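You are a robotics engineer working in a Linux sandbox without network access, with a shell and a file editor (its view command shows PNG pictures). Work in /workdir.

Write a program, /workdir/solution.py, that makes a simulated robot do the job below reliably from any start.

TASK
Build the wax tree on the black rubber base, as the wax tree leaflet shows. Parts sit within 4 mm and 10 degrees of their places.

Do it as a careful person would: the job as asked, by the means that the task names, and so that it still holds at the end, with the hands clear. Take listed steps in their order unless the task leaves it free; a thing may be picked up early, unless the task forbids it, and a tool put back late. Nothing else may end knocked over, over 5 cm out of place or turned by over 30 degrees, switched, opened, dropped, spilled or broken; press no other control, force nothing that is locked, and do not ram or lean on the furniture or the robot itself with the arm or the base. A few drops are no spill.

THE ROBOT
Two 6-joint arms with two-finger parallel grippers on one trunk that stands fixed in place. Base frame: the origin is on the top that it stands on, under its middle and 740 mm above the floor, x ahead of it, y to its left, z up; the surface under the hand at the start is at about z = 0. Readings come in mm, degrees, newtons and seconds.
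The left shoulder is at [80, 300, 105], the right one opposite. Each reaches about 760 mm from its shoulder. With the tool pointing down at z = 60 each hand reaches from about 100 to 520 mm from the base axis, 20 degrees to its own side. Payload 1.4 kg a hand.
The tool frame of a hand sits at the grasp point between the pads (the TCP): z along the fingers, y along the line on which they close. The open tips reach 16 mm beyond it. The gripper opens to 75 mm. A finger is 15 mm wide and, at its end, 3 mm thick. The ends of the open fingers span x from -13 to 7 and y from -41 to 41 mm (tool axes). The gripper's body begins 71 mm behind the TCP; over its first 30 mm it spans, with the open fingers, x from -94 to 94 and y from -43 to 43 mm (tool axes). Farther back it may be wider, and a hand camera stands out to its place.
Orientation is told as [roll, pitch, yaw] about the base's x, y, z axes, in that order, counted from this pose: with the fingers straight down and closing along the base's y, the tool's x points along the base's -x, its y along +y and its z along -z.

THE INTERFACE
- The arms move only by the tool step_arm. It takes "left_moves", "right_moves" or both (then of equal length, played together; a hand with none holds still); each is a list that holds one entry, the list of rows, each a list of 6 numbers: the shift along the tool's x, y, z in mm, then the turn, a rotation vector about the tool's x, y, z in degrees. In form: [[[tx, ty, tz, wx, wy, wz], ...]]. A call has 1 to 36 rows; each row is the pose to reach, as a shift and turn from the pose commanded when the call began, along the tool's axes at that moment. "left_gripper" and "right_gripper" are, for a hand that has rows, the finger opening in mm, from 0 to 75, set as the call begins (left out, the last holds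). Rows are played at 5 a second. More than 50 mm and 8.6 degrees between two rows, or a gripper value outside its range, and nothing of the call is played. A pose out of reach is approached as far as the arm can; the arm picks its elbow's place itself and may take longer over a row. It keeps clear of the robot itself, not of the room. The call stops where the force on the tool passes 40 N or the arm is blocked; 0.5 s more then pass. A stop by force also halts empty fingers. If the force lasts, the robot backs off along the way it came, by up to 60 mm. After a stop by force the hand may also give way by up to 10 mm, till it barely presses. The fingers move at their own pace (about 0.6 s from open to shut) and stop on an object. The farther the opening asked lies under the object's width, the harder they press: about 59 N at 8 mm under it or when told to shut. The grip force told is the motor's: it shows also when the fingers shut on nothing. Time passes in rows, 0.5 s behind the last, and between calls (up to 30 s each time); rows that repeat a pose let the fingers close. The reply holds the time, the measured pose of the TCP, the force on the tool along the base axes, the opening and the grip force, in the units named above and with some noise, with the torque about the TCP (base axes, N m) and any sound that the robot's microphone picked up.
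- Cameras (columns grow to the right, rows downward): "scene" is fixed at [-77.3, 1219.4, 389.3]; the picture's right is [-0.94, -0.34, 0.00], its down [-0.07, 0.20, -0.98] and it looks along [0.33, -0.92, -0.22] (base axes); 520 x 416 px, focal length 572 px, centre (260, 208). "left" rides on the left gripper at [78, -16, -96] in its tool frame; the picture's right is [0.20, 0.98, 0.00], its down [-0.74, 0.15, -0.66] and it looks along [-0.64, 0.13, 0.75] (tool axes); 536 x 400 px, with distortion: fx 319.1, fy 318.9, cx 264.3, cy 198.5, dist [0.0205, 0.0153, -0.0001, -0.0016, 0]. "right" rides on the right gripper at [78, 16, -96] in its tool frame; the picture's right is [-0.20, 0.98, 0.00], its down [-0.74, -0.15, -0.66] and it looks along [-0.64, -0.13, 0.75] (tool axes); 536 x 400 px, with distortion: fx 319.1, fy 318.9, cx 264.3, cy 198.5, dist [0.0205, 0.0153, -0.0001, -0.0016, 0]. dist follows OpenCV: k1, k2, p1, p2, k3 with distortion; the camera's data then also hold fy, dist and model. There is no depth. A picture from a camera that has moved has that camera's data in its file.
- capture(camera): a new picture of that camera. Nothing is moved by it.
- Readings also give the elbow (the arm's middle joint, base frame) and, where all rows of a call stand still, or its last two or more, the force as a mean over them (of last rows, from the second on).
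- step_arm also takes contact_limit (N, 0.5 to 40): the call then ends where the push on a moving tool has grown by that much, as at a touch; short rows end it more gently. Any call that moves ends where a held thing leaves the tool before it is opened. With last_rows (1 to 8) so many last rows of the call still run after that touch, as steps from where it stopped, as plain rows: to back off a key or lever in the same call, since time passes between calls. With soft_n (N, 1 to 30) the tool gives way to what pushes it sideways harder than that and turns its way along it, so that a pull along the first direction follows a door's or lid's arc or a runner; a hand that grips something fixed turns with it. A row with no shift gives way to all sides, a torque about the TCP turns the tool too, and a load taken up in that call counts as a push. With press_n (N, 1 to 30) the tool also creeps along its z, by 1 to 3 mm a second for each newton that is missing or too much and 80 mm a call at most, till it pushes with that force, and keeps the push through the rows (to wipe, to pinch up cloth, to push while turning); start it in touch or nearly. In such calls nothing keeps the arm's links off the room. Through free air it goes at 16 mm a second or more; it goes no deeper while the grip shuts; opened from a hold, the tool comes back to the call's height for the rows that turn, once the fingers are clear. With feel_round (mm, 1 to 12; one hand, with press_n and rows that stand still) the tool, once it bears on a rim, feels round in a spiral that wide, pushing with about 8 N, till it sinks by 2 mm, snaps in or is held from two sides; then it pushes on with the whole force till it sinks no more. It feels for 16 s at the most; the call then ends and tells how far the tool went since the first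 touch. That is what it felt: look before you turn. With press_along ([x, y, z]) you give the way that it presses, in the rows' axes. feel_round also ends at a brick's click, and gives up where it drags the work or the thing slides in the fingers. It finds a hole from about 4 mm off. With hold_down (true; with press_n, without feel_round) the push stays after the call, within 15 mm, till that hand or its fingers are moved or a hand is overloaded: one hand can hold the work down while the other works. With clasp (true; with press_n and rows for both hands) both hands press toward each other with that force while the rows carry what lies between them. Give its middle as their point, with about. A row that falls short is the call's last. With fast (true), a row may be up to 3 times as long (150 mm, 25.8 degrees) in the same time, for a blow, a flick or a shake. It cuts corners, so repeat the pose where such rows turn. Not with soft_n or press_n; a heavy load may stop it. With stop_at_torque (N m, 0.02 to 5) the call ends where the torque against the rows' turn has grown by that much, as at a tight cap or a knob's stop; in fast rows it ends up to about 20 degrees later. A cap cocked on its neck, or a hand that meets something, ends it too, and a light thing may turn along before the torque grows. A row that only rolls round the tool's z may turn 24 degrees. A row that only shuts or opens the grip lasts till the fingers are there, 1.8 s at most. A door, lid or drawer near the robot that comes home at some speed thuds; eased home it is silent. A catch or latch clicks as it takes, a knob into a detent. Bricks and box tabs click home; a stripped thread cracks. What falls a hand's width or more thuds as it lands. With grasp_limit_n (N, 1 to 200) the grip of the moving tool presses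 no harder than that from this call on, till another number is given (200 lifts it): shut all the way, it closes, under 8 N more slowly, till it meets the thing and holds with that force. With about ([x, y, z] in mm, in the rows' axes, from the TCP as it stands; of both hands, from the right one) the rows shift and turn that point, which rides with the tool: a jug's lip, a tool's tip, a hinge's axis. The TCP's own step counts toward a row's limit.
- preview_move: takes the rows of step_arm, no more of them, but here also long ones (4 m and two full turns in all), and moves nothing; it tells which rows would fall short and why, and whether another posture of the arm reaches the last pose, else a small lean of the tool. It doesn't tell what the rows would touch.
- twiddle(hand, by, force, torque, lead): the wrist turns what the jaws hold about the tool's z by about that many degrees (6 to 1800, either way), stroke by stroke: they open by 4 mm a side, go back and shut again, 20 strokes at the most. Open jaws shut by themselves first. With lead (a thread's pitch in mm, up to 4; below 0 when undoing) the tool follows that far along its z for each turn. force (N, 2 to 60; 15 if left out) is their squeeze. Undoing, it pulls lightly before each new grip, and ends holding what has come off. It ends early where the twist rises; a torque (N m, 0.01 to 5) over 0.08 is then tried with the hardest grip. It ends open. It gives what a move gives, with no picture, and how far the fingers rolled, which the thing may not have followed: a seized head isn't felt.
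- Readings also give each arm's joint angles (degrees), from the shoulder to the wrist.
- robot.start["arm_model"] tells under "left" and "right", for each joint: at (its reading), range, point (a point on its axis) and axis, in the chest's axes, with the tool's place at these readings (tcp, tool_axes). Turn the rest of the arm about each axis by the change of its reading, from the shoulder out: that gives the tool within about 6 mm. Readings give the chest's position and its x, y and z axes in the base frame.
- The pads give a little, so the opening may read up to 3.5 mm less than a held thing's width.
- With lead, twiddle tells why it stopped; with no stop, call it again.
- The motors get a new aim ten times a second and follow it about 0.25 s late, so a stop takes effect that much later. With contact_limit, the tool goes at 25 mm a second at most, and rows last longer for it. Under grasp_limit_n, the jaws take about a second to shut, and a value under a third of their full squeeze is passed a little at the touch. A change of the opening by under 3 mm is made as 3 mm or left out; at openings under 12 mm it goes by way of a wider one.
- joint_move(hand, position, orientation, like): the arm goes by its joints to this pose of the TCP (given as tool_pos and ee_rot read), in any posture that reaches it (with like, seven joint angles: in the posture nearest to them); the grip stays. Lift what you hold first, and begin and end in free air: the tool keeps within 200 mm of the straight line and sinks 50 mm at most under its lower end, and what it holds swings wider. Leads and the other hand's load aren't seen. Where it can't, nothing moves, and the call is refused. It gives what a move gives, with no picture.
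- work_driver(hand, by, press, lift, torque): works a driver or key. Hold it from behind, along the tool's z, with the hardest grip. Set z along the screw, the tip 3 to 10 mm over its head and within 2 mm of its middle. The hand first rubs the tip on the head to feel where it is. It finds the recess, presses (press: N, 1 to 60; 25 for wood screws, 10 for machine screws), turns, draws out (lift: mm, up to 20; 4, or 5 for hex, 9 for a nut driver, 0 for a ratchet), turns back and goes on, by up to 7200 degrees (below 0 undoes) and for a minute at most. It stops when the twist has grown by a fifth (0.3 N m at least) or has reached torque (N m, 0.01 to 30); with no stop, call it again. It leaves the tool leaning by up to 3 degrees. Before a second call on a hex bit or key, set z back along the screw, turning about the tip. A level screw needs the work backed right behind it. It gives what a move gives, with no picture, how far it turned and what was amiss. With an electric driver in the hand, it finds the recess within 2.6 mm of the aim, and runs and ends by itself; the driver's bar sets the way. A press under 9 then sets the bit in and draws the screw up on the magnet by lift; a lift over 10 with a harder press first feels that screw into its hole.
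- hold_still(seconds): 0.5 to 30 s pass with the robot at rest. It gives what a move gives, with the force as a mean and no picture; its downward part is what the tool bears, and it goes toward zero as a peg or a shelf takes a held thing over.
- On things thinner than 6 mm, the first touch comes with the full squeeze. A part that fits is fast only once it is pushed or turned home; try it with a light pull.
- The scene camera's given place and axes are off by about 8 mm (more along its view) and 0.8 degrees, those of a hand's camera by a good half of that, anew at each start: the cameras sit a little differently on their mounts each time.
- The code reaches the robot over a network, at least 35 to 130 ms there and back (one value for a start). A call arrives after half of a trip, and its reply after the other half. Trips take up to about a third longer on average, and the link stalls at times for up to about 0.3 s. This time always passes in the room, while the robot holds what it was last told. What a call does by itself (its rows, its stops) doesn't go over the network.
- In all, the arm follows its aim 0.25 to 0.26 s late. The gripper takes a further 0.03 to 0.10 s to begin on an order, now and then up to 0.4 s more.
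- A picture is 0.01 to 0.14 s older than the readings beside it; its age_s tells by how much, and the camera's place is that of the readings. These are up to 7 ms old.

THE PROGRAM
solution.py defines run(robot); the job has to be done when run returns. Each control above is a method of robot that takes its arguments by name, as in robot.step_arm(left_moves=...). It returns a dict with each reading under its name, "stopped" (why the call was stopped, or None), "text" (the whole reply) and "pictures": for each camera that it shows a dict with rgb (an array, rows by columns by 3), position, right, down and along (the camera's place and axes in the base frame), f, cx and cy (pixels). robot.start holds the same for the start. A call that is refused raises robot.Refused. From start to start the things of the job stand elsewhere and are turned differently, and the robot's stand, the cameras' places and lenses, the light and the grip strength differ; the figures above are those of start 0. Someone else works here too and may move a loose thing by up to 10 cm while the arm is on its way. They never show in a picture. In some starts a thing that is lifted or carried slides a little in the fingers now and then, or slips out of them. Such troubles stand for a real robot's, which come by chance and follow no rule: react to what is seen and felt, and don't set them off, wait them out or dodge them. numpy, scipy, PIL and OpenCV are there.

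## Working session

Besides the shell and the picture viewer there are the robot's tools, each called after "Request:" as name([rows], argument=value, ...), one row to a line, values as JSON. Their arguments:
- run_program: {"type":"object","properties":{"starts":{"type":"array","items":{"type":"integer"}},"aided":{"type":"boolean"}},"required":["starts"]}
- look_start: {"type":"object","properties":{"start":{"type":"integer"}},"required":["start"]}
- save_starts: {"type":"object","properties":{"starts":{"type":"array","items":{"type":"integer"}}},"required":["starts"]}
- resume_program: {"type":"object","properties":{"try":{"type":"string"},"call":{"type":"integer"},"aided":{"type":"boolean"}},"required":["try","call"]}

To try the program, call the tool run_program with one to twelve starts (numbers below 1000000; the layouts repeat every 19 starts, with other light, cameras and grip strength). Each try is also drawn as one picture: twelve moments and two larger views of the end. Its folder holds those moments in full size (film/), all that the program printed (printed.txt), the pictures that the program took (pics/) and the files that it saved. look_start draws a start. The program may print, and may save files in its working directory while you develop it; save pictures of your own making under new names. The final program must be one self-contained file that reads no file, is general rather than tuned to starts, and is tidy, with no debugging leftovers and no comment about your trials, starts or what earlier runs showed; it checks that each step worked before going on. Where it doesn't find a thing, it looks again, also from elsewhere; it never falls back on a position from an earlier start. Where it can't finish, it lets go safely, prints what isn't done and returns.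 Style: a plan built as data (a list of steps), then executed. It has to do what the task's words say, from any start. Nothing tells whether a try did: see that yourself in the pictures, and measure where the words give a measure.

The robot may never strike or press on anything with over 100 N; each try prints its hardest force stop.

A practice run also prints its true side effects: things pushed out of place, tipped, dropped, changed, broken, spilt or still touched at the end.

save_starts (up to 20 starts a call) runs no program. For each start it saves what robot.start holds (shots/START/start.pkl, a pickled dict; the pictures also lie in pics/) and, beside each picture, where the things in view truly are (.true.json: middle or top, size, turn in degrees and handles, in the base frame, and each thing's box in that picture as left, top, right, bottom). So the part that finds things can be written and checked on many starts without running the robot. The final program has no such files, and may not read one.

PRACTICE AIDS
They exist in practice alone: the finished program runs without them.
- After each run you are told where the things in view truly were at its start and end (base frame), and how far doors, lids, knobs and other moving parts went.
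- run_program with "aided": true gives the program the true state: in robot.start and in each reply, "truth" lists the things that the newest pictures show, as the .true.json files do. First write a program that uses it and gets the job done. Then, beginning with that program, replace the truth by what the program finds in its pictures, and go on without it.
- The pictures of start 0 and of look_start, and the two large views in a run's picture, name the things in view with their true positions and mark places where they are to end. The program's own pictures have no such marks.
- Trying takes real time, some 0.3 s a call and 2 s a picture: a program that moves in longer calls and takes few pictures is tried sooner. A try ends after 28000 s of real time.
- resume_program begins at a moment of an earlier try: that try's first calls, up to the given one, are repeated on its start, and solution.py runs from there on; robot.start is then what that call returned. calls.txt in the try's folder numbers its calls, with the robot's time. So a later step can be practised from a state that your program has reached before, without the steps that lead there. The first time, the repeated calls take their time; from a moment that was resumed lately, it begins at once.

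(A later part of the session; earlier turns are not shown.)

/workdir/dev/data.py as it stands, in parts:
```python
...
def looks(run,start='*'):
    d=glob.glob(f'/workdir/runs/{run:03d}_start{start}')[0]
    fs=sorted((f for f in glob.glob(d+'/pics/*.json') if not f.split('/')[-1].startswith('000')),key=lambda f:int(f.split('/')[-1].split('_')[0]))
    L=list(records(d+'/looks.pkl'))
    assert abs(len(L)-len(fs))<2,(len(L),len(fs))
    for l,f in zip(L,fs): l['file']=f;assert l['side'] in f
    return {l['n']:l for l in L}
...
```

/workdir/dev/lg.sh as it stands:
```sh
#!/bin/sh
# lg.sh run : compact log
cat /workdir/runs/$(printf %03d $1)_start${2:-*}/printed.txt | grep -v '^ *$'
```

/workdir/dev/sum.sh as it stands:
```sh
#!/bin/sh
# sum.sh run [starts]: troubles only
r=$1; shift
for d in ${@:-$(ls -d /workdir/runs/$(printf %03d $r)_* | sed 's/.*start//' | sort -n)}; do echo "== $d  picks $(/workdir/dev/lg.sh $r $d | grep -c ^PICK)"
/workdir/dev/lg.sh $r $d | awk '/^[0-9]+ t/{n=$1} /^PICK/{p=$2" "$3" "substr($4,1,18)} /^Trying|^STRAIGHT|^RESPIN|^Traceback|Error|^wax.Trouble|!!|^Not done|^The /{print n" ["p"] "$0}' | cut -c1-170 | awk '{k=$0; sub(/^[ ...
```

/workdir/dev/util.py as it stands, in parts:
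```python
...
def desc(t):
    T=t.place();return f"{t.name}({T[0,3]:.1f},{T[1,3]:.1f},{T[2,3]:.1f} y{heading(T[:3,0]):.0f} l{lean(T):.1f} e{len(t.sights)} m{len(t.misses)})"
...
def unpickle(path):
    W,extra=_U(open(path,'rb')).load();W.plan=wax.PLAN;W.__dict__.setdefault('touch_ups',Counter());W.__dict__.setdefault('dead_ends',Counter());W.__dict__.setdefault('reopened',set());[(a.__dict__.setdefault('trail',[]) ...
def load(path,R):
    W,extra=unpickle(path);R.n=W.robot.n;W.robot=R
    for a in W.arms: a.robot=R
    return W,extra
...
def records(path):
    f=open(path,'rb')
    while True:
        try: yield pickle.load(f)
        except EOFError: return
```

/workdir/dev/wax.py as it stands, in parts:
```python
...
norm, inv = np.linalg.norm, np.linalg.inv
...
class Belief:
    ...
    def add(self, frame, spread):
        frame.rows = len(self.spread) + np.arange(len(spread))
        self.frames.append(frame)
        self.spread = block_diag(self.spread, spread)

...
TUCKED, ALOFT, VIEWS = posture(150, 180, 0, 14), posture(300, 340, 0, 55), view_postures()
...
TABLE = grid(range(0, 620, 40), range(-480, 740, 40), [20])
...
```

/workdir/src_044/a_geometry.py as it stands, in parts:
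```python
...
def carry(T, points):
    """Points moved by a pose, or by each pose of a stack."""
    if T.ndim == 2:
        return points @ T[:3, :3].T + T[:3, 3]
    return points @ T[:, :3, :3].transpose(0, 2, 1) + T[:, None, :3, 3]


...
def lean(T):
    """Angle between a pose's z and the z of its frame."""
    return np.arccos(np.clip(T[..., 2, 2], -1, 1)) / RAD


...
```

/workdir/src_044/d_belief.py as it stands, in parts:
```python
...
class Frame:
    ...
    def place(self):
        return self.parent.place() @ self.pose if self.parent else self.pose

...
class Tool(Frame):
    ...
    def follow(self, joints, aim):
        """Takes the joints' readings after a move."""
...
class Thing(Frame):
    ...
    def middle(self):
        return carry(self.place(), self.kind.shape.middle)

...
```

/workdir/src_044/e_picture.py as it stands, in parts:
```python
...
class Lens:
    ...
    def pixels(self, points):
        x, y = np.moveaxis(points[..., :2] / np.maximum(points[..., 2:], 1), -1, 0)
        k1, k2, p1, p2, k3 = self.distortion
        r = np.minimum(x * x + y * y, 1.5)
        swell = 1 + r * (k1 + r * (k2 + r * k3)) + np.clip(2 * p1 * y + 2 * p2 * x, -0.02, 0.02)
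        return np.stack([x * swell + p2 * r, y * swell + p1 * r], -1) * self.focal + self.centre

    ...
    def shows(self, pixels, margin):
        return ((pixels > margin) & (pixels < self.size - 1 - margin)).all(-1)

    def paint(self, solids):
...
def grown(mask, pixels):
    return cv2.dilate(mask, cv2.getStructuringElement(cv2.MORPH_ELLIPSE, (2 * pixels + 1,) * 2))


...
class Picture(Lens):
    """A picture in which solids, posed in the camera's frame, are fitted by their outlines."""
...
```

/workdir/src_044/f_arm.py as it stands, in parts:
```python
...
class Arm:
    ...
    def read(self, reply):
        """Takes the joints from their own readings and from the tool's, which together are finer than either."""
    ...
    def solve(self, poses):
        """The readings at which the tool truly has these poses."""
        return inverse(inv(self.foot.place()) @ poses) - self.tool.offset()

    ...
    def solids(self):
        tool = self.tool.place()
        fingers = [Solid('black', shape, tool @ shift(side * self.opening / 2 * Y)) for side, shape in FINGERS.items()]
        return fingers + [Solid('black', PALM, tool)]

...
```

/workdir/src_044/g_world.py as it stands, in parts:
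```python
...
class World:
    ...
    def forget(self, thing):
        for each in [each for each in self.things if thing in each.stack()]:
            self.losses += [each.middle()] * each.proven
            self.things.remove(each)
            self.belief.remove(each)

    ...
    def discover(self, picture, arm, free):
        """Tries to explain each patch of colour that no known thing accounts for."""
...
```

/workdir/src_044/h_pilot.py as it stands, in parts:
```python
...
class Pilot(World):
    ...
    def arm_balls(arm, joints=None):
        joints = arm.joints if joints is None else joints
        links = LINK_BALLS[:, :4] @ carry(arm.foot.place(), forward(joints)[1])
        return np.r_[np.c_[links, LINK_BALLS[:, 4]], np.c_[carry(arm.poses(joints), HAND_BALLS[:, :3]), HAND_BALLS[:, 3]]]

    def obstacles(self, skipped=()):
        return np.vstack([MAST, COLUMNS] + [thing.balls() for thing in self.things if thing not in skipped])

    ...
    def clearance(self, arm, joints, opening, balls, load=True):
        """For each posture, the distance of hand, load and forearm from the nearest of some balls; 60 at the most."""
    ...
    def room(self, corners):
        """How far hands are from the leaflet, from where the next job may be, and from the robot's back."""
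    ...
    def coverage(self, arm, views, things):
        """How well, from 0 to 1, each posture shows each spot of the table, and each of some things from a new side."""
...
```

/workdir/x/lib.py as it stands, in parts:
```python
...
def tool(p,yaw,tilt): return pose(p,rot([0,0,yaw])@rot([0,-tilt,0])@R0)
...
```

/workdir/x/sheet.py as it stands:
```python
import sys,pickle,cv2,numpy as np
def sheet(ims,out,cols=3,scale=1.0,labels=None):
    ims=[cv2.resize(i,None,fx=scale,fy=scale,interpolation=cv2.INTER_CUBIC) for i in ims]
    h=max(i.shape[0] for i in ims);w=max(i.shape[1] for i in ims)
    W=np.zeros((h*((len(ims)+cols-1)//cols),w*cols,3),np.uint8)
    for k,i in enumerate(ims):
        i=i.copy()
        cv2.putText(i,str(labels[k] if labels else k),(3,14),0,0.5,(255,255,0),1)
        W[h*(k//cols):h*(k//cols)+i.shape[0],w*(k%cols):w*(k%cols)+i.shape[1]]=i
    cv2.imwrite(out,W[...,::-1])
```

View /workdir/v/a.png

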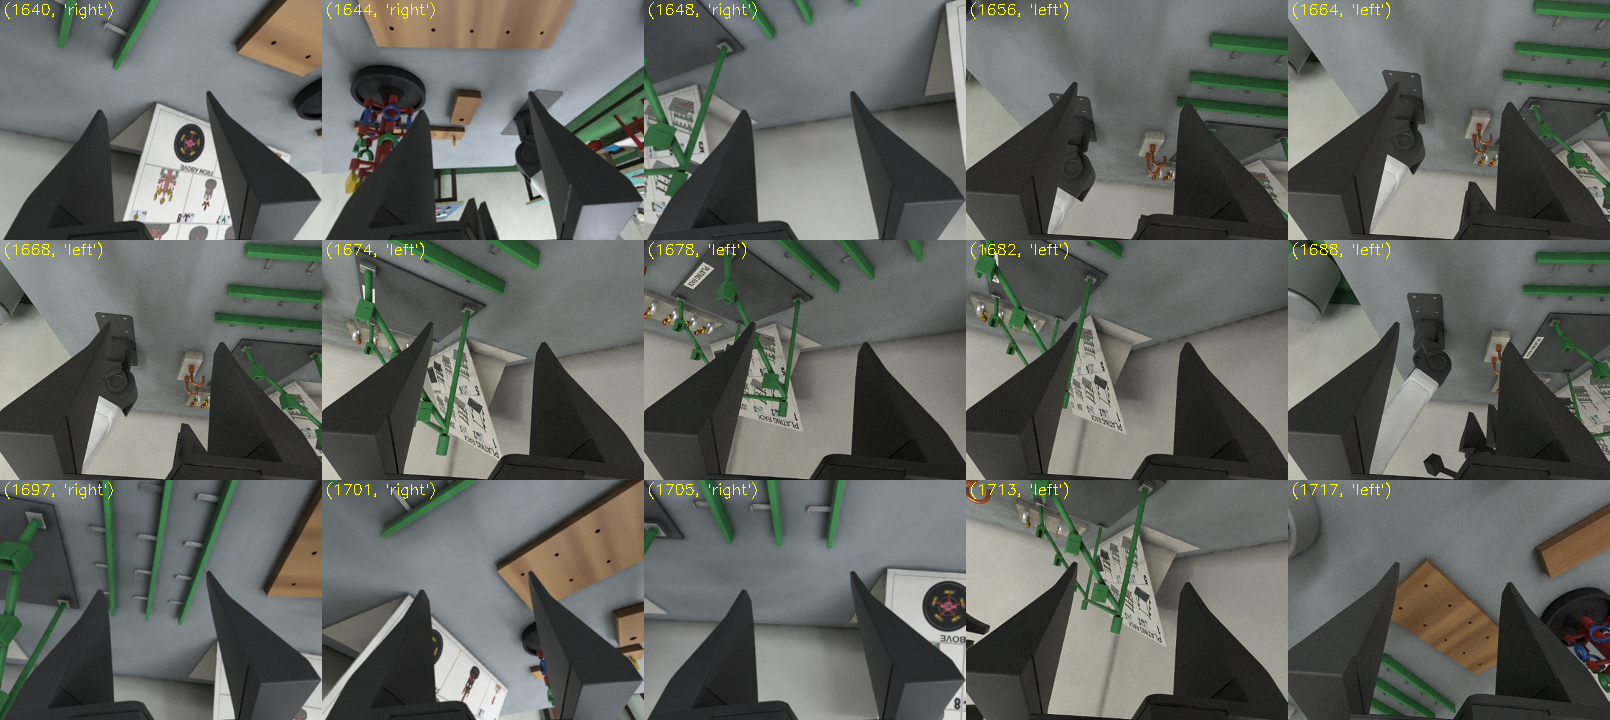

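View /workdir/runs/045_start82/film/11_3019s.png

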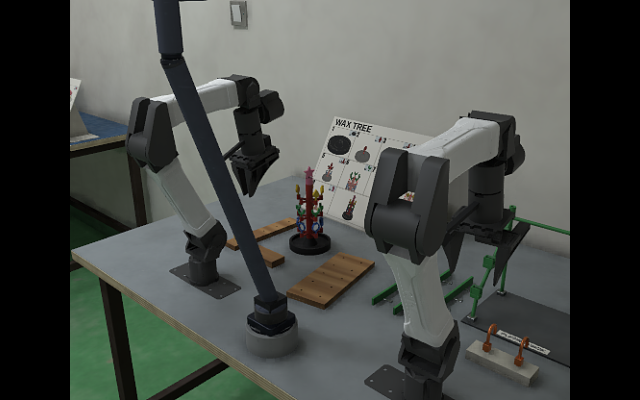

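Request:
run_program(starts=[82], aided=true)

```text
start 82: the program ran to its end; ended at 1557 s after 1130 calls; force stops 0; side effects: none; picture: runs/046_start82/film.png
truly, at the start (base frame, mm): rubber sprue base middle [356.0, 237.0, 13.0], turned -124.0 degrees; wax sprue button middle [228.0, 587.0, 21.0], turned -30.0 degrees; wax runner wheel middle [128.0, 481.0, 29.0], turned 130.0 degrees; wax ring pattern middle [170.0, 29.0, 24.0], turned -80.0 degrees; wax ring pattern middle [216.0, 37.0, 24.0], turned -80.0 degrees; wax ring pattern middle [261.0, 45.0, 24.0], turned -80.0 degrees; wax ring pattern middle [306.0, 53.0, 24.0], turned -80.0 degrees; wax ring pattern middle [352.0, 61.0, 24.0], turned -80.0 degrees; wax crescent pattern middle [162.0, 79.0, 20.0], turned -80.0 degrees; wax crescent pattern middle [207.0, 87.0, 20.0], turned -80.0 degrees; wax crescent pattern middle [253.0, 94.0, 20.0], turned -80.0 degrees; wax crescent pattern middle [298.0, 102.0, 20.0], turned -80.0 degrees; wax crescent pattern middle [343.0, 110.0, 20.0], turned -80.0 degrees; wax runner wheel middle [476.0, 535.0, 29.0], turned -129.0 degrees; wax drop pattern middle [319.0, 378.0, 24.0], turned -93.0 degrees; wax drop pattern middle [365.0, 375.0, 24.0], turned -93.0 degrees
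truly, at the end (base frame, mm): rubber sprue base middle [356.0, 237.0, 13.0], turned -124.0 degrees; wax sprue button middle [356.0, 237.0, 28.0], turned -171.0 degrees; wax runner wheel middle [358.0, 235.0, 66.0], turned 57.0 degrees; wax ring pattern middle [380.0, 257.0, 60.0], turned -52.0 degrees; wax ring pattern middle [382.0, 220.0, 60.0], turned 60.0 degrees; wax ring pattern middle [348.0, 207.0, 60.0], turned -15.0 degrees; wax ring pattern middle [345.0, 265.0, 60.0], turned 22.0 degrees; wax ring pattern middle [325.0, 235.0, 60.0], turned -86.0 degrees; wax runner wheel middle [358.0, 238.0, 112.0], turned 129.0 degrees; wax crescent pattern middle [344.0, 265.0, 102.0], turned 21.0 degrees; wax crescent pattern middle [349.0, 206.0, 102.0], turned -13.0 degrees; wax crescent pattern middle [379.0, 256.0, 102.0], turned -52.0 degrees; wax crescent pattern middle [325.0, 235.0, 102.0], turned 97.0 degrees; wax runner wheel middle [354.0, 239.0, 158.0], turned -157.0 degrees; wax drop pattern middle [325.0, 234.0, 151.0], turned 92.0 degrees; wax drop pattern middle [381.0, 221.0, 151.0], turned -122.0 degrees
```

```bash
cd /workdir; cat dev/util.py; cat dev/t1.py
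```

```text
import sys,pickle,time,re
sys.path.insert(0,'/workdir/x');sys.path.insert(0,'/workdir/dev')
import wax
from wax import *
from sheet import sheet
np.set_printoptions(precision=2,suppress=True,linewidth=200)
def overlay(W,arm,pic,sc=2,gamma=.8):
    im=cv2.resize((255*(pic.rgb.clip(0,255)/255)**gamma).astype(np.uint8),None,fx=sc,fy=sc,interpolation=cv2.INTER_CUBIC)
    hands,things=W.solids(arm)
    for t,s in list(things.items())+[(None,h) for h in hands]:
        P,N=pic.contour(s,W.hiding(arm,t) if t else [])
        c=(255,128,0) if t is None else (255,0,255) if t.misses else (0,255,255) if t.proven else (255,255,255)
        for u in((pic.pixels(carry(s.pose,P))+.5)*sc).astype(int): im[u[1],u[0]]=c;im[u[1],u[0]-1]=c
    return im[::-1,::-1].copy()
def desc(t):
    T=t.place();return f"{t.name}({T[0,3]:.1f},{T[1,3]:.1f},{T[2,3]:.1f} y{heading(T[:3,0]):.0f} l{lean(T):.1f} e{len(t.sights)} m{len(t.misses)})"
class Rec:
    """robot proxy that counts calls and logs replies"""
    def __init__(s,robot):
        s._r=robot;s.start=robot.start;s.Refused=robot.Refused;s.n=0;s.last=robot.start;s.log=[];s.t0=time.time();s.truth=None;s.where={}
    def __getattr__(s,name):
        if name.startswith('_'): raise AttributeError(name)
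        def f(**k):
            s.n+=1;r=getattr(s._r,name)(**k)
            if name!='capture': s.last=r
            else: s.truth=r.get('truth')
            ex={a:b for a,b in r.items() if not a.startswith(('left','right','chest','truth','pictures','text','time_s')) and b}
            if ex: print('   !!',s.n,name,ex)
            tx=[l for l in r['text'].splitlines() if not l.startswith(('left_','right_','chest','time_s','truth'))]
            key=re.sub(r'[-0-9.]','',str(tx)[:150])
            if tx and name=='step_arm' and (key not in s.where or 'short' in key): print('   !!',s.n,str(tx)[:400]);s.where[key]=1
            for t in r.get('truth') or []:
                if 'base' in t['name'] or 'board' in t['name']:
                    p=np.array(t['centre']);q=s.where.get(t['name'],p)
                    if norm(p-q)>1.9: print('   !! moved',s.n,t['name'],q,p)
                    s.where[t['name']]=p
            return r
        return f
    def __getstate__(s): return {'n':s.n}
def snap(W,arm,tag):
    cv2.imwrite(f'o_{W.robot.n:04d}_{arm.side[0]}_{tag}.jpg',overlay(W,arm,W.lastpic)[...,::-1],[1,92])
_cap=World.capture
def cap(s,arm):
    World.lastpic=_cap(s,arm);return World.lastpic
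World.capture=cap
def save(W,extra=None):
    pickle.dump((W,extra),open(f'ck_{W.robot.n}.pkl','wb'));print('CHECKPOINT',W.robot.n)
class _Any(tuple):
    def __new__(c,*a): return tuple.__new__(c,a)
class _U(pickle.Unpickler):
    def find_class(s,m,n): return _Any if n=='Step' else super().find_class(m,n)
def unpickle(path):
    W,extra=_U(open(path,'rb')).load();W.plan=wax.PLAN;W.__dict__.setdefault('touch_ups',Counter());W.__dict__.setdefault('dead_ends',Counter());W.__dict__.setdefault('reopened',set());[(a.__dict__.setdefault('trail',[]),a.__dict__.setdefault('strays',np.zeros(6))) for a in W.arms];W.arms[0].mate,W.arms[1].mate=W.arms[::-1];return W,extra
def load(path,R):
    W,extra=unpickle(path);R.n=W.robot.n;W.robot=R
    for a in W.arms: a.robot=R
    return W,extra
def tree(W):
    o=[]
    for st in PLAN:
        sit=sorted(W.sitting(st).items(),key=lambda p:heading(p[1].pose[:3,3]))
        if sit: o.append(st.part[:2]+' '+' '.join((lambda f:f"{f.twist:+.0f}/{f.tilt:.0f}"+(f"(b{f.beside:.1f} h{f.height:.1f})" if max(f.beside,abs(f.height))>1.5 else ''))(seat.offset(t))+'?'*len(t.misses) for t,seat in sit))
    print('TREE',' | '.join(o))
def instrument(R,every=True):
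    ol=World.look;oln=World.learn;ot=World.track;notes=[]
    def learn(s,rates,fit,floor):
        o=oln(s,rates,fit,floor);notes.append(f'{fit.share:.2f}/{fit.count}/{o[1]:.0f}');return o
    def track(s,p,arm,t,*a):
        M,H=t.seen_from(arm.camera);sg=np.sqrt(np.linalg.eigvalsh((H@s.belief.spread@H.T)[:2,:2])[-1])
        n=len(notes);r=ot(s,p,arm,t,*a)
        if len(notes)>n and t.kind.foot and sg>5: notes[-1]+=f'~{sg:.0f}'
        if len(notes)>n: notes[-1]=t.name[:2]+('*' if t.parent and not isinstance(t.parent,Thing) else '')+notes[-1]
        elif r is False: notes.append(t.name[:2]+'MISS')
        return r
    def look(s,arm,explore=False,steady=()):
        notes.clear();before=list(s.things);seen=ol(s,arm,explore,steady)
        o=f"{R.n} t{R.last['time_s']} look {arm.side[0]} "+' '.join(notes)
        new=[desc(t) for t in s.things if t not in before];lost=[desc(t) for t in before if t not in s.things]
        if new:o+=f' NEW {new}'
        if lost:o+=f' LOST {lost}'
        print(o)
        f=getattr(World,'focus',None)
        if f and f[0] in s.things:
            t,seat=f;M,H=t.seen_from(seat.parent);print('      in seat',six_of(inv(seat.place())@t.place()),'sd',np.sqrt(np.diag(H@s.belief.spread@H.T))[:3],'on',six_of(seat.parent.place()) if seat.parent else '')
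        if every: snap(s,arm,'')
        back=inv(arm.camera.place())
        pickle.dump(dict(n=R.n,truth=R.truth,side=arm.side,cam=arm.camera.place(),tools=[(back@a.tool.place(),a.opening) for a in s.arms],things=[(t.name,back@t.place(),seen.get(t),len(t.misses)) for t in s.things]),open('looks.pkl','ab'))
        return seen
    World.look=look;World.learn=learn;World.track=track
    on=Arm.nudge;og=Arm.glide;ogr=Arm.grip;op=Arm.play;om=Arm.mend;osk=Arm.sink;opr=Arm.press;oput=Fitter.put
    def nudge(a,c):
        q=a.joints;tag[0]='nudge';on(a,c);print('      nudge',c,'got',a.joints-q)
    def glide(a,g,*b,**k):
        tag[0]='glide'
        try: og(a,g,*b,**k)
        finally: print('      glide',a.side,g.round(),'err',a.joints-g,a.tool.place()[:3,3].round(),'F',a.force)
    def mend(a,g,r):
        print('      error',r@(g-a.joints));return om(a,g,r)
    def grip(a,*b,**k):
        tag[0]='grip';ogr(a,*b,**k);print('      grip',b,a.opening,R.last[a.side+'_gripper_force'])
    def sink(a,p,d):
        q=a.joints;tag[0]='sink';osk(a,p,d);print(f'      SINK {d:.1f}',a.joints-q,'F',a.force)
    def press(a,g,p,f):
        q=a.joints;tag[0]='press';opr(a,g,p,f);print('      PRESS',f,g-q,'got',a.joints-q,'F',R.log[-2]['F'])
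    def play(a,rows,*b,**k):
        e=dict(n=R.n,side=a.side,tag=tag[0],q0=a.joints,aim0=a.aim,rows=np.vstack(rows),held=a.held and a.held.name)
        op(a,rows,*b,**k);e.update(q1=a.joints,F=a.force);R.log.append(e);pickle.dump(e,open('moves.pkl','ab'))
    def put(s,arm,seat,*b):
        World.focus=(arm.held,seat)
        try: return oput(s,arm,seat,*b)
        finally: World.focus=None
    opick=Fitter.approach;oadv=Builder.advance
    def pick(s,arm,t,g,w,*a):
        print('PICK',R.n,arm.side,desc(t),'width',w,'tilt %.0f'%((180-lean(g))*-np.sign(g[2,0])));opick(s,arm,t,g,w,*a)
    def advance(s,step):
        save(s);tree(s)
        return oadv(s,step)
    ost=Fitter.straighten
    def straighten(s,arm,t,g,w,seat):
        print('STRAIGHTEN',R.n,t.name,np.array(seat.offset(t)))
        World.focus=(t,seat)
        try: ost(s,arm,t,g,w,seat)
        finally: World.focus=None;print('STRAIGHTENED',R.n,t.name,np.array(seat.offset(t)))
    Fitter.straighten=straighten
    ors=World.respin
    def respin(s,p,t,*a):
        q=t.pose;r=ors(s,p,t,*a)
        if r: print('RESPIN',R.n,t.name,six_of(inv(q)@t.pose)[3:])
        return r
    World.respin=respin
    opk=Fitter.pick
    def pk(s,arm,t,g,w): opk(s,arm,t,g,w);print('in hand',six_of(t.pose@g))
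    Fitter.pick=pk
    och=Builder.choose
    def choose(s,*a):
        t=time.time();r=och(s,*a);print('choose cost %.0f'%r.cost,'relay' if r.seat and not r.seat.parent else '','%.1f s'%(time.time()-t));return r
    Builder.choose=choose
    Fitter.approach=pick;Builder.advance=advance
    tag=[''];Arm.nudge=nudge;Arm.glide=glide;Arm.grip=grip;Arm.play=play;Arm.mend=mend;Arm.sink=sink;Arm.press=press;Fitter.put=put
def records(path):
    f=open(path,'rb')
    while True:
        try: yield pickle.load(f)
        except EOFError: return

from util import *
for path in sys.argv[1:]:
    r,s,c=path.split(':')
    W,_=unpickle(f'/workdir/runs/{int(r):03d}_start{s}/ck_{c}.pkl')
    st=[s for s in PLAN if len(W.sitting(s))<s.count][0]
    t=time.time();r=W.choose(st)
    print(path,'->',round(r.cost,0),r.arm and r.arm.side,r.thing and desc(r.thing),r.width,r.seat and (r.seat.parent and r.seat.parent.name,r.seat.place()[:3,3]),'%.1f s'%(time.time()-t))
    if r.thing: P=r.thing.place()@r.grasp;print('   tool z',P[:3,2],'y',P[:3,1],'at',P[:3,3],'hold',W.hold_costs(r.arm,P[None],W.gape(r.thing,r.width),W.obstacles([r.thing])))
```

```bash
cd /workdir; grep -n -E "look|CHECKPOINT|Trying" runs/046_start82/printed.txt | awk '{print}' | sed -E 's/ [a-z]{2}\*?[0-9.]+\/[0-9]+\/[0-9]+(~[0-9]+)?//g' | cut -c1-260 | head -90; sh dev/sum.sh 46 | grep -v -E 'joints allow|stops so far' | cut -c1-200
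```

```text
1:2 t0.8 look l 0.93/137/5 0.90/90/1 0.93/27/0 NEW ['wheel(484.3,531.1,-0.0 y47 l0.0 e1 m0)', 'drop(407.1,376.0,5.0 y82 l0.0 e1 m0)']
2:4 t2.0 look r 
5:6 t5.5 look l 0.82/134/0 1.00/102/0 1.00/25/0 0.89/44/2 0.81/48/0 0.76/37/0 0.84/38/2 0.92/24/2 NEW ['base(346.1,239.2,-0.0 y0 l0.0 e1 m0)', 'drop(354.3,378.0,5.0 y86 l0.0 e1 m0)', 'crescent(246.8,68.5,14.9 y-73 l67.1 e1 m0)', 'crescent(295.6,72.8,13.9 y-88 
7:8 t9.8 look l 0.84/134/0 0.85/49/0 1.00/46/0 NEW ['wheel(335.7,562.6,0.0 y24 l0.0 e1 m0)', 'star(317.5,460.2,-0.0 y110 l0.0 e1 m0)']
9:10 t13.8 look l 1.00/22/0 NEW ['drop(305.7,377.0,5.0 y87 l0.0 e1 m0)']
11:12 t20.3 look l 0.94/36/2 0.95/40/2 1.00/47/0 1.00/31/1 1.00/40/1 1.00/38/1 1.00/44/2 0.98/47/2 NEW ['crescent(147.9,77.8,5.0 y101 l0.0 e1 m0)', 'crescent(193.2,85.7,5.0 y99 l0.1 e1 m0)', 'crescent(285.3,102.3,5.0 y100 l0.0 e1 m0)', 'crescent(331.3,110.8,5.
13:14 t24.5 look l
15:16 t28.0 look l crMISS 1.00/22/1 NEW ['crescent(239.4,93.7,5.0 y99 l0.0 e1 m0)']
17:18 t32.3 look l
22:22 t44.2 look r 0.97/117/6
25:25 t52.8 look r 0.83/134/0
27:27 t55.7 look l
29:29 t60.3 look r 0.83/134/0
31:31 t63.6 look r
33:33 t67.2 look r
35:35 t70.9 look r
37:37 t74.4 look r
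39:39 t77.3 look r
41:41 t82.5 look r 0.98/53/43
43:43 t86.1 look l 0.82/28/1 NEW ['drop(209.7,358.5,43.1 y90 l118.6 e1 m0)']
45:45 t90.3 look l 0.95/76/0 0.97/30/0 NEW ['wheel(115.0,478.3,0.0 y21 l0.0 e1 m0)', 'drop(258.5,393.6,17.8 y85 l52.2 e1 m0)']
47:47 t93.7 look l 0.92/25/57 1.00/23/1 0.95/22/1 NEW ['button(219.0,584.2,0.0 y0 l0.0 e1 m0)', 'drop(219.8,407.5,-8.1 y78 l46.4 e1 m0)']
49:49 t96.8 look l 0.93/28/112 0.93/28/26
51:51 t101.6 look l drMISS 1.00/33/0 NEW ['drop(260.5,376.8,5.0 y85 l0.0 e1 m0)'] LOST ['drop(259.1,392.2,17.1 y90 l48.7 e1 m1)']
54:54 t108.2 look l
56:56 t111.7 look r 0.95/40/70 1.00/72/0 NEW ['leaflet(529.9,103.0,-0.0 y-3 l0.0 e1 m0)']
58:58 t118.0 look l 1.00/65/31
63:63 t131.2 look l
67:67 t142.1 look l 
69:69 t148.0 look l
71:71 t152.5 look l
73:73 t158.6 look l
75:75 t163.4 look l
77:77 t167.6 look l
79:79 t172.5 look l
81:81 t179.0 look l 0.83/64/8 NEW ['crescent(415.0,-224.5,64.4 y110 l94.3 e1 m0)']
86:86 t199.0 look r crMISS LOST ['crescent(415.0,-224.5,64.4 y110 l94.3 e1 m1)']
89:89 t210.1 look r 
91:91 t212.9 look r
93:93 t215.5 look r 
96:96 t225.2 look r 1.00/27/0 NEW ['crescent(460.3,-75.6,-7.5 y-1 l56.3 e1 m0)']
98:98 t230.1 look r crMISS 0.89/79/1 NEW ['crescent(396.0,-124.2,35.1 y9 l111.4 e1 m0)'] LOST ['crescent(462.1,-75.6,-6.9 y-1 l56.5 e1 m1)']
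100:100 t234.4 look r 1.00/71/52 crMISS LOST ['crescent(396.1,-124.3,35.2 y9 l111.4 e1 m1)']
102:102 t239.5 look l
104:104 t243.0 look r 
106:106 t249.8 look r 0.94/47/0 NEW ['crescent(224.1,-179.2,5.0 y-1 l0.0 e1 m0)']
111:111 t264.8 look l crMISS LOST ['crescent(224.1,-179.2,5.0 y-1 l0.0 e1 m1)']
113:113 t269.2 look l
115:115 t272.6 look l
117:117 t276.1 look l
119:119 t279.3 look l
121:121 t283.3 look l
123:123 t288.1 look l
125:125 t294.5 look l
127:127 t299.4 look l
129:129 t302.7 look l
131:131 t306.9 look l
133:133 t310.1 look l
137:137 t319.1 look l 
141:141 t331.4 look l
143:143 t335.1 look l
145:145 t340.8 look l
147:147 t344.4 look l 1.00/23/1 NEW ['drop(215.0,379.4,5.0 y86 l0.1 e1 m0)']
149:149 t348.3 look l
150:CHECKPOINT 149
155:151 t354.6 look l
157:153 t356.5 look l
159:155 t358.2 look l
162:157 t359.9 look l
164:159 t362.0 look l
166:161 t364.5 look l
170:164 t372.9 look l
175:168 t383.0 look l
177:169 t383.0 look r
180:171 t385.1 look l
182:172 t385.1 look r
186:174 t387.0 look l
188:175 t387.0 look r
192:177 t389.0 look l
194:178 t389.0 look r
198:180 t390.3 look l
200:181 t390.3 look r
203:184 t393.6 look l
205:185 t393.6 look r
209:188 t396.6 look l
211:189 t396.6 look r
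214:191 t399.1 look l
216:192 t399.1 look r
218:CHECKPOINT 192
220:CHECKPOINT 192
== 82  picks 20
1126 [1063 left star(314.6,457.5,-] The wax tree stands as the leaflet shows it.
TREE bu -0/0 | wh -3/0 | ri +1/0 -0/0 +2/0 -1/0 +1/0 | wh -0/0 | cr +4/0 +1/7 -0/0 -1/0 -0/0 | wh +1/0 | dr -0/1 +1/4 -2/3 +2/0 -3/1 | st -0/0
```

```bash
cd /workdir/dev; ls ../runs/046_start82/ck_* | head -30; cat > t7.py <<'E'
from util import *
import glob
r,s=sys.argv[1].split(':')
f=sorted(glob.glob(f'/workdir/runs/{int(r):03d}_start{s}/ck_*.pkl'),key=lambda f:int(f.split('_')[-1][:-4]))[0]
W,_=unpickle(f)
print([desc(t) for t in W.things if t.name=='drop'],len(VIEWS))
tot=np.zeros(len(TABLE))
for arm in W.arms:
    balls=np.r_[W.obstacles(),W.arm_balls(arm.mate,TUCKED)]
    corners=W.corners(arm,VIEWS,75)
    clear=np.concatenate([W.clearance(arm,v,75,balls)>40 for v in np.array_split(VIEWS,30)])&(W.room(corners)>25)&(corners[...,2].min(1)>85)
    c=W.coverage(arm,VIEWS[clear],[])
    print(arm.side,clear.sum())
    tot+=(c>0.7).sum(0)
xs=sorted(set(TABLE[:,0]));ys=sorted(set(TABLE[:,1]))
print('     '+' '.join(f'{y:4.0f}' for y in ys[::-1]))
for x,row in zip(xs[::-1],tot.reshape(len(xs),-1)[::-1,::-1]): print(f'{x:4.0f} '+' '.join(f'{v:4.0f}' for v in row))
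E
OMP_NUM_THREADS=1 python3 t7.py 46:82
```

```text
../runs/046_start82/ck_1007.pkl
../runs/046_start82/ck_1063.pkl
../runs/046_start82/ck_1126.pkl
../runs/046_start82/ck_149.pkl
../runs/046_start82/ck_192.pkl
../runs/046_start82/ck_236.pkl
../runs/046_start82/ck_280.pkl
../runs/046_start82/ck_326.pkl
../runs/046_start82/ck_385.pkl
../runs/046_start82/ck_430.pkl
../runs/046_start82/ck_480.pkl
../runs/046_start82/ck_532.pkl
../runs/046_start82/ck_573.pkl
../runs/046_start82/ck_617.pkl
../runs/046_start82/ck_681.pkl
../runs/046_start82/ck_721.pkl
../runs/046_start82/ck_773.pkl
../runs/046_start82/ck_834.pkl
../runs/046_start82/ck_883.pkl
../runs/046_start82/ck_920.pkl
../runs/046_start82/ck_958.pkl
['drop(398.9,367.1,5.1 y86 l0.1 e5 m0)', 'drop(353.0,370.3,5.1 y86 l0.1 e7 m0)', 'drop(307.1,373.6,5.0 y86 l0.1 e5 m0)', 'drop(261.0,376.6,5.1 y85 l0.0 e5 m0)', 'drop(215.0,379.8,5.0 y86 l0.1 e2 m0)'] 8784
left 2486
right 421
      720  680  640  600  560  520  480  440  400  360  320  280  240  200  160  120   80   40    0  -40  -80 -120 -160 -200 -240 -280 -320 -360 -400 -440 -480
 600    0    0    1    1    2    4    5    5    8    7    9    6    7    9    7    4    4    3    2    2    1    0    0    0    0    0    0    0    0    0    0
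 560    0    1    2    5    9   11   13   19   20   19   19   14   22   21   17   13   11    8    9    2    2    2    0    0    0    0    0    0    0    0    0
 520    0    4    7   11   18   23   21   23   30   33   30   33   34   32   26   16   23   26   20   18    7    6    3    1    0    0    0    0    0    0    0
 480    3    8   11   20   27   34   38   41   46   41   47   50   41   37   42   38   41   38   34   24   19   11    7    2    0    0    0    0    0    0    0
 440   11   15   23   26   36   40   50   59   64   59   69   63   60   58   60   54   54   53   42   35   27   14    9    5    1    0    0    0    0    0    0
 400   15   26   33   38   53   51   63   71   76   79   75   81   80   74   67   74   79   74   69   56   46   27   18    5    1    0    0    0    0    0    0
 360   25   36   42   49   62   72   80   78   79   82   77   72   85   81   77   86   99  101   85   67   54   39   25    9    3    1    0    0    0    0    0
 320   20   40   51   58   71   83   82   88   72   73   72   65   71   66   84   93  105  108   90   65   54   33   23   15    3    3    0    0    0    0    0
 280   26   45   58   73   80   85   70   69   66   56   50   53   49   55   72   78  101  104   92   79   48   25   17   10    5    1    0    0    0    0    0
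 240   40   53   69   78   82   78   70   57   47   34   31   32   33   38   48   63   78   90   71   63   52   28   14    7    4    1    0    0    0    0    0
 200   42   57   75   81   76   68   57   42   26   18   14   11   15   18   30   44   65   58   59   53   37   21   12    2    2    0    0    0    0    0    2
 160   47   71   82   83   77   65   47   29   15    4    2    1    3    7   11   27   39   46   49   36   27   19    9    0    0    0    0    0    0    0    2
 120   50   69   72   80   68   56   40   20    4    0    0    0    0    3    8   16   24   29   28   27   17   11    4    0    0    0    0    0    0    0    2
  80   48   60   70   75   56   44   32   15    3    0    0    0    0    1    3    7   16   18   24   21   13    6    1    0    0    0    0    0    0    1    3
  40   44   58   63   67   53   43   28   12    3    0    0    0    0    0    1    3   10   18   14    7    7    6    0    0    0    0    0    0    0    1    2
   0   39   54   56   59   46   36   22   14    2    0    0    0    0    0    0    1    2    2    3    4    2    3    0    0    0    0    0    0    0    0    1
```

```bash
cd /workdir/dev; cat > t8.py <<'E'
from util import *
import glob,json
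d='/workdir/runs/045_start82/pics/'
P=np.array([227,383,28.])
ims=[];names=[]
for f in sorted(glob.glob(d+'*.json'),key=lambda f:int(f.split('/')[-1].split('_')[0])):
    if 'true' in f or 'scene' in f: continue
    j=json.load(open(f))
    v=P-j['position'];c=np.array([v@j['right'],v@j['down'],v@j['along']])
    if c[2]<10: continue
    u=c[:2]/c[2]*j['f']+[j['cx'],j['cy']]
    if (u>0).all() and (u<[536,400]).all() and norm(c)<340:
        im=cv2.imread(f[:-5]+'.png')[...,::-1]
        im=cv2.getRectSubPix(im,(130,130),tuple(map(float,u)))
        ims.append(im);names.append(f.split('/')[-1][:-8]+' %.0f'%norm(c))
print(len(ims))
sheet(ims,'/workdir/v/a.png',10,1.25,names)
E
OMP_NUM_THREADS=1 python3 t8.py
```

```text
25
```

View /workdir/v/a.png

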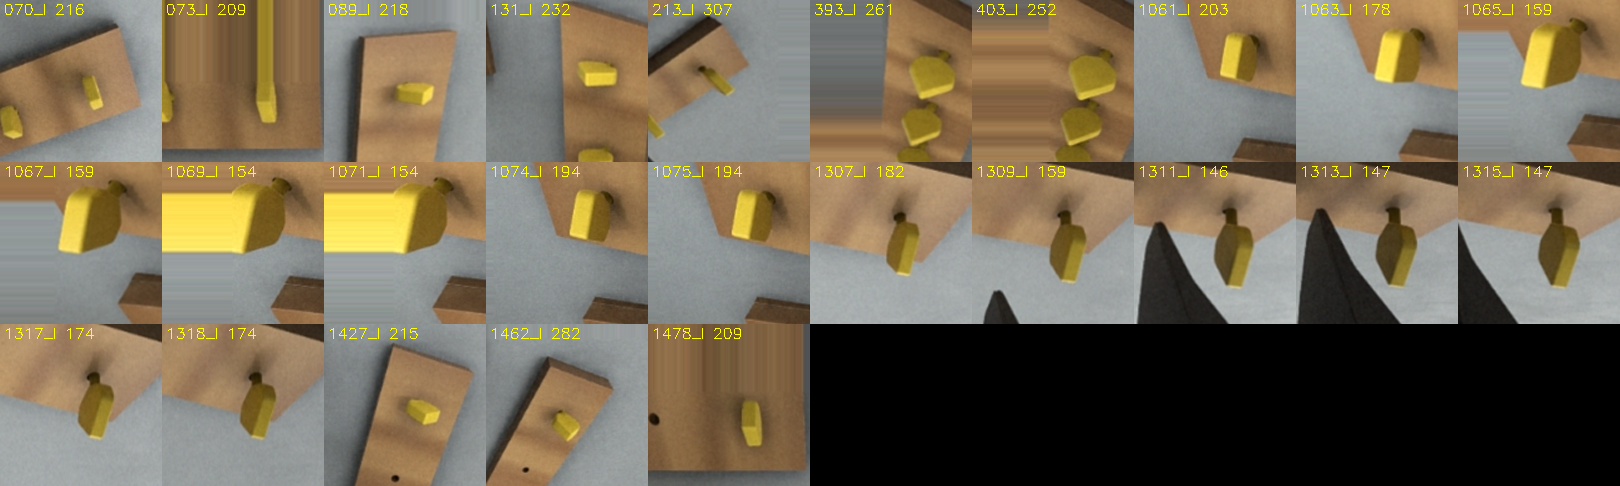

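```bash
cd /workdir/dev; ls ../runs/044_start62/pics | wc -l; cat > t9.py <<'E'
# discovery from scratch in each recorded search picture
from util import *
import glob,json,copy
def test(d):
    f=sorted(glob.glob(d+'/ck_*.pkl'),key=lambda f:int(f.split('_')[-1][:-4]))[0]
    n0=int(f.split('_')[-1][:-4]);W,_=unpickle(f)
    true=[(t.name,t.middle(),t.place()) for t in W.things];C=Counter()
    for l in records(d+'/looks.pkl'):
        if l['n']>n0: break
        arm=W.arms[l['side']=='right']
        if l['n']<12 or (l['side']=='right' and l['n']<35): continue
        for t in list(W.things):
            if t in W.things: W.forget(t)
        W.losses.clear()
        arm.tool.pose=inv(arm.foot.place())@l['cam']@inv(arm.camera.pose)
        p=glob.glob(d+f"/pics/{l['n']:03d}_{l['side']}.png")[0];j=json.load(open(p[:-4]+'.json'));j['rgb']=cv2.imread(p)[...,::-1]
        pic=Picture(j);free=1-grown(pic.paint(W.solids(arm)[0][:0]+[s._replace(pose=inv(arm.camera.place())@s.pose) for s in arm.solids()]),2)
        W.discover(pic,arm,free)
        got=set()
        for t in W.things:
            m=[(norm(t.middle()-b),i) for i,(a,b,c) in enumerate(true) if a==t.name]
            dd,i=min(m) if m else (99,0)
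            ok=dd<22 and abs(lean(t.pose)-lean(true[i][2]))<12
            if ok: got.add(i)
            else: C['false '+t.name+(' near' if dd<45 else '')]+=1
        for i,(a,b,c) in enumerate(true):
            s=carry(inv(l['cam']),b);u=pic.pixels(s)
            if s[2]>0 and norm(s)<330 and pic.shows(u,25) and cv2.erode(free,np.ones((41,41)))[int(u[1]),int(u[0])]:
                steep=(l['cam'][2,3]-b[2])/norm(s)>0.92
                C[f"{a} {'steep' if steep else 'flat'} {'ok' if i in got else 'missed'}"]+=1
    return C
C=Counter()
for a in sys.argv[1:]:
    for d in sorted(glob.glob(f'/workdir/runs/{a}')): C+=test(d)
for k in sorted(C): print(k,C[k])
E
(OMP_NUM_THREADS=1 python3 t9.py '046*' '044_start6*' 044_start70 > /tmp/a1.txt 2>&1 &  OMP_NUM_THREADS=1 python3 t9.py '044_start7[1-7]' > /tmp/a2.txt 2>&1; wait); paste /tmp/a1.txt /tmp/a2.txt | column -t -s$'\t'
```

```text
1414bash: column: command not found
```

```bash
cd /workdir/dev; cat > t9.sh <<'E'
(OMP_NUM_THREADS=1 python3 t9.py '046*' '044_start6*' 044_start70 > /tmp/a1.txt 2>&1 &  OMP_NUM_THREADS=1 python3 t9.py '044_start7[1-7]' > /tmp/a2.txt 2>&1; wait)
cat /tmp/a1.txt /tmp/a2.txt | awk '{n=$NF;$NF="";c[$0]+=n} END{for(k in c)print k,c[k]}' | sort | paste - - - -
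E
cat /tmp/a1.txt /tmp/a2.txt | awk '{n=$NF;$NF="";c[$0]+=n} END{for(k in c)print k,c[k]}' | sort | paste - - - -
```

```text
 0	File "/workdir/dev/t9.py", line 16, in  0	File "/workdir/dev/t9.py", line 34, in  0	IndexError: list index out of  0
Traceback (most recent call  0	for d in sorted(glob.glob(f'/workdir/runs/{a}')):  0		
```

```bash
cd /workdir/dev; ls ../runs/046_start82/pics | head -30 | tr '\n' ' '; head -20 ../runs/046_start82/calls.txt
```

```text
000_left.json 000_left.png 000_right.json 000_right.png 000_scene.json 000_scene.png 002_left.json 002_left.png 004_right.json 004_right.png 007_left.json 007_left.png 009_left.json 009_left.png 012_left.json 012_left.png 015_left.json 015_left.png 017_left.json 017_left.png 020_left.json 020_left.png 022_left.json 022_left.png 028_right.json 028_right.png 032_right.json 032_right.png 034_left.json 034_left.png 1 0.8 s joint_move
2 0.9 s capture
3 2.0 s joint_move
4 2.1 s capture
5 5.5 s step_arm
6 5.6 s capture
7 9.8 s step_arm
8 9.9 s capture
9 13.8 s step_arm
10 13.9 s capture
11 20.3 s step_arm
12 20.4 s capture
13 24.5 s step_arm
14 24.6 s capture
15 28.0 s step_arm
16 28.1 s capture
17 32.3 s step_arm
18 32.4 s capture
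19 37.4 s step_arm
20 41.6 s step_arm
```

```bash
cd /workdir/dev; python3 - <<'E'
s=open('t9.py').read()
s=s.replace("    for l in records(d+'/looks.pkl'):\n","    files=sorted(glob.glob(d+'/pics/*.png'),key=lambda f:int(f.split('/')[-1].split('_')[0]))[3:]\n    for l,p in zip(records(d+'/looks.pkl'),files):\n")
s=s.replace("""p=glob.glob(d+f"/pics/{l['n']:03d}_{l['side']}.png")[0];""","assert l['side'] in p;")
open('t9.py','w').write(s)
E
time sh t9.sh
```

```text
base flat missed  5	base flat ok  23	button flat missed  24	button flat ok  8
button steep ok  2	crescent flat missed  110	crescent flat ok  28	crescent steep missed  8
crescent steep ok  5	drop flat missed  227	drop flat ok  10	drop steep missed  11
false button  22	false button near  2	false crescent  92	false crescent near  7
false drop  65	false drop near  3	false ring  62	false ring near  4
false star  20	false star near  2	false wheel  13	leaflet flat missed  2
leaflet flat ok  32	ring flat missed  127	ring flat ok  10	ring steep missed  13
star flat missed  29	star flat ok  8	star steep missed  1	star steep ok  1
wheel flat missed  15	wheel flat ok  73	wheel steep missed  1	wheel steep ok  5
real	1m21.198s
user	1m47.443s
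sys	0m0.694s
```

```bash
cd /workdir/dev; python3 - <<'E'
s=open('t9.py').read()
s=s.replace("arm.tool.pose=inv(arm.foot.place())@l['cam']@inv(arm.camera.pose)","for _ in range(3): arm.joints=arm.solve(l['cam']@inv(arm.camera.pose));arm.tool.follow(arm.joints,arm.joints)")
s=s.replace("        arm=W.arms[l['side']=='right']\n","        W,_=unpickle(f);arm=W.arms[l['side']=='right']\n")
open('t9.py','w').write(s)
E
time sh t9.sh
```

```text
base flat missed  4	base flat ok  24	button flat missed  3	button flat ok  29
button steep ok  2	crescent flat missed  18	crescent flat ok  120	crescent steep missed  1
crescent steep ok  12	drop flat missed  74	drop flat ok  163	drop steep missed  11
false button  1	false button near  4	false crescent  9	false crescent near  44
false drop near  58	false ring  1	false ring near  30	false star near  2
leaflet flat ok  34	ring flat missed  23	ring flat ok  114	ring steep ok  13
star flat ok  37	star steep ok  2	wheel flat ok  88	wheel steep ok  6
real	1m24.148s
user	1m55.838s
sys	0m0.519s
```

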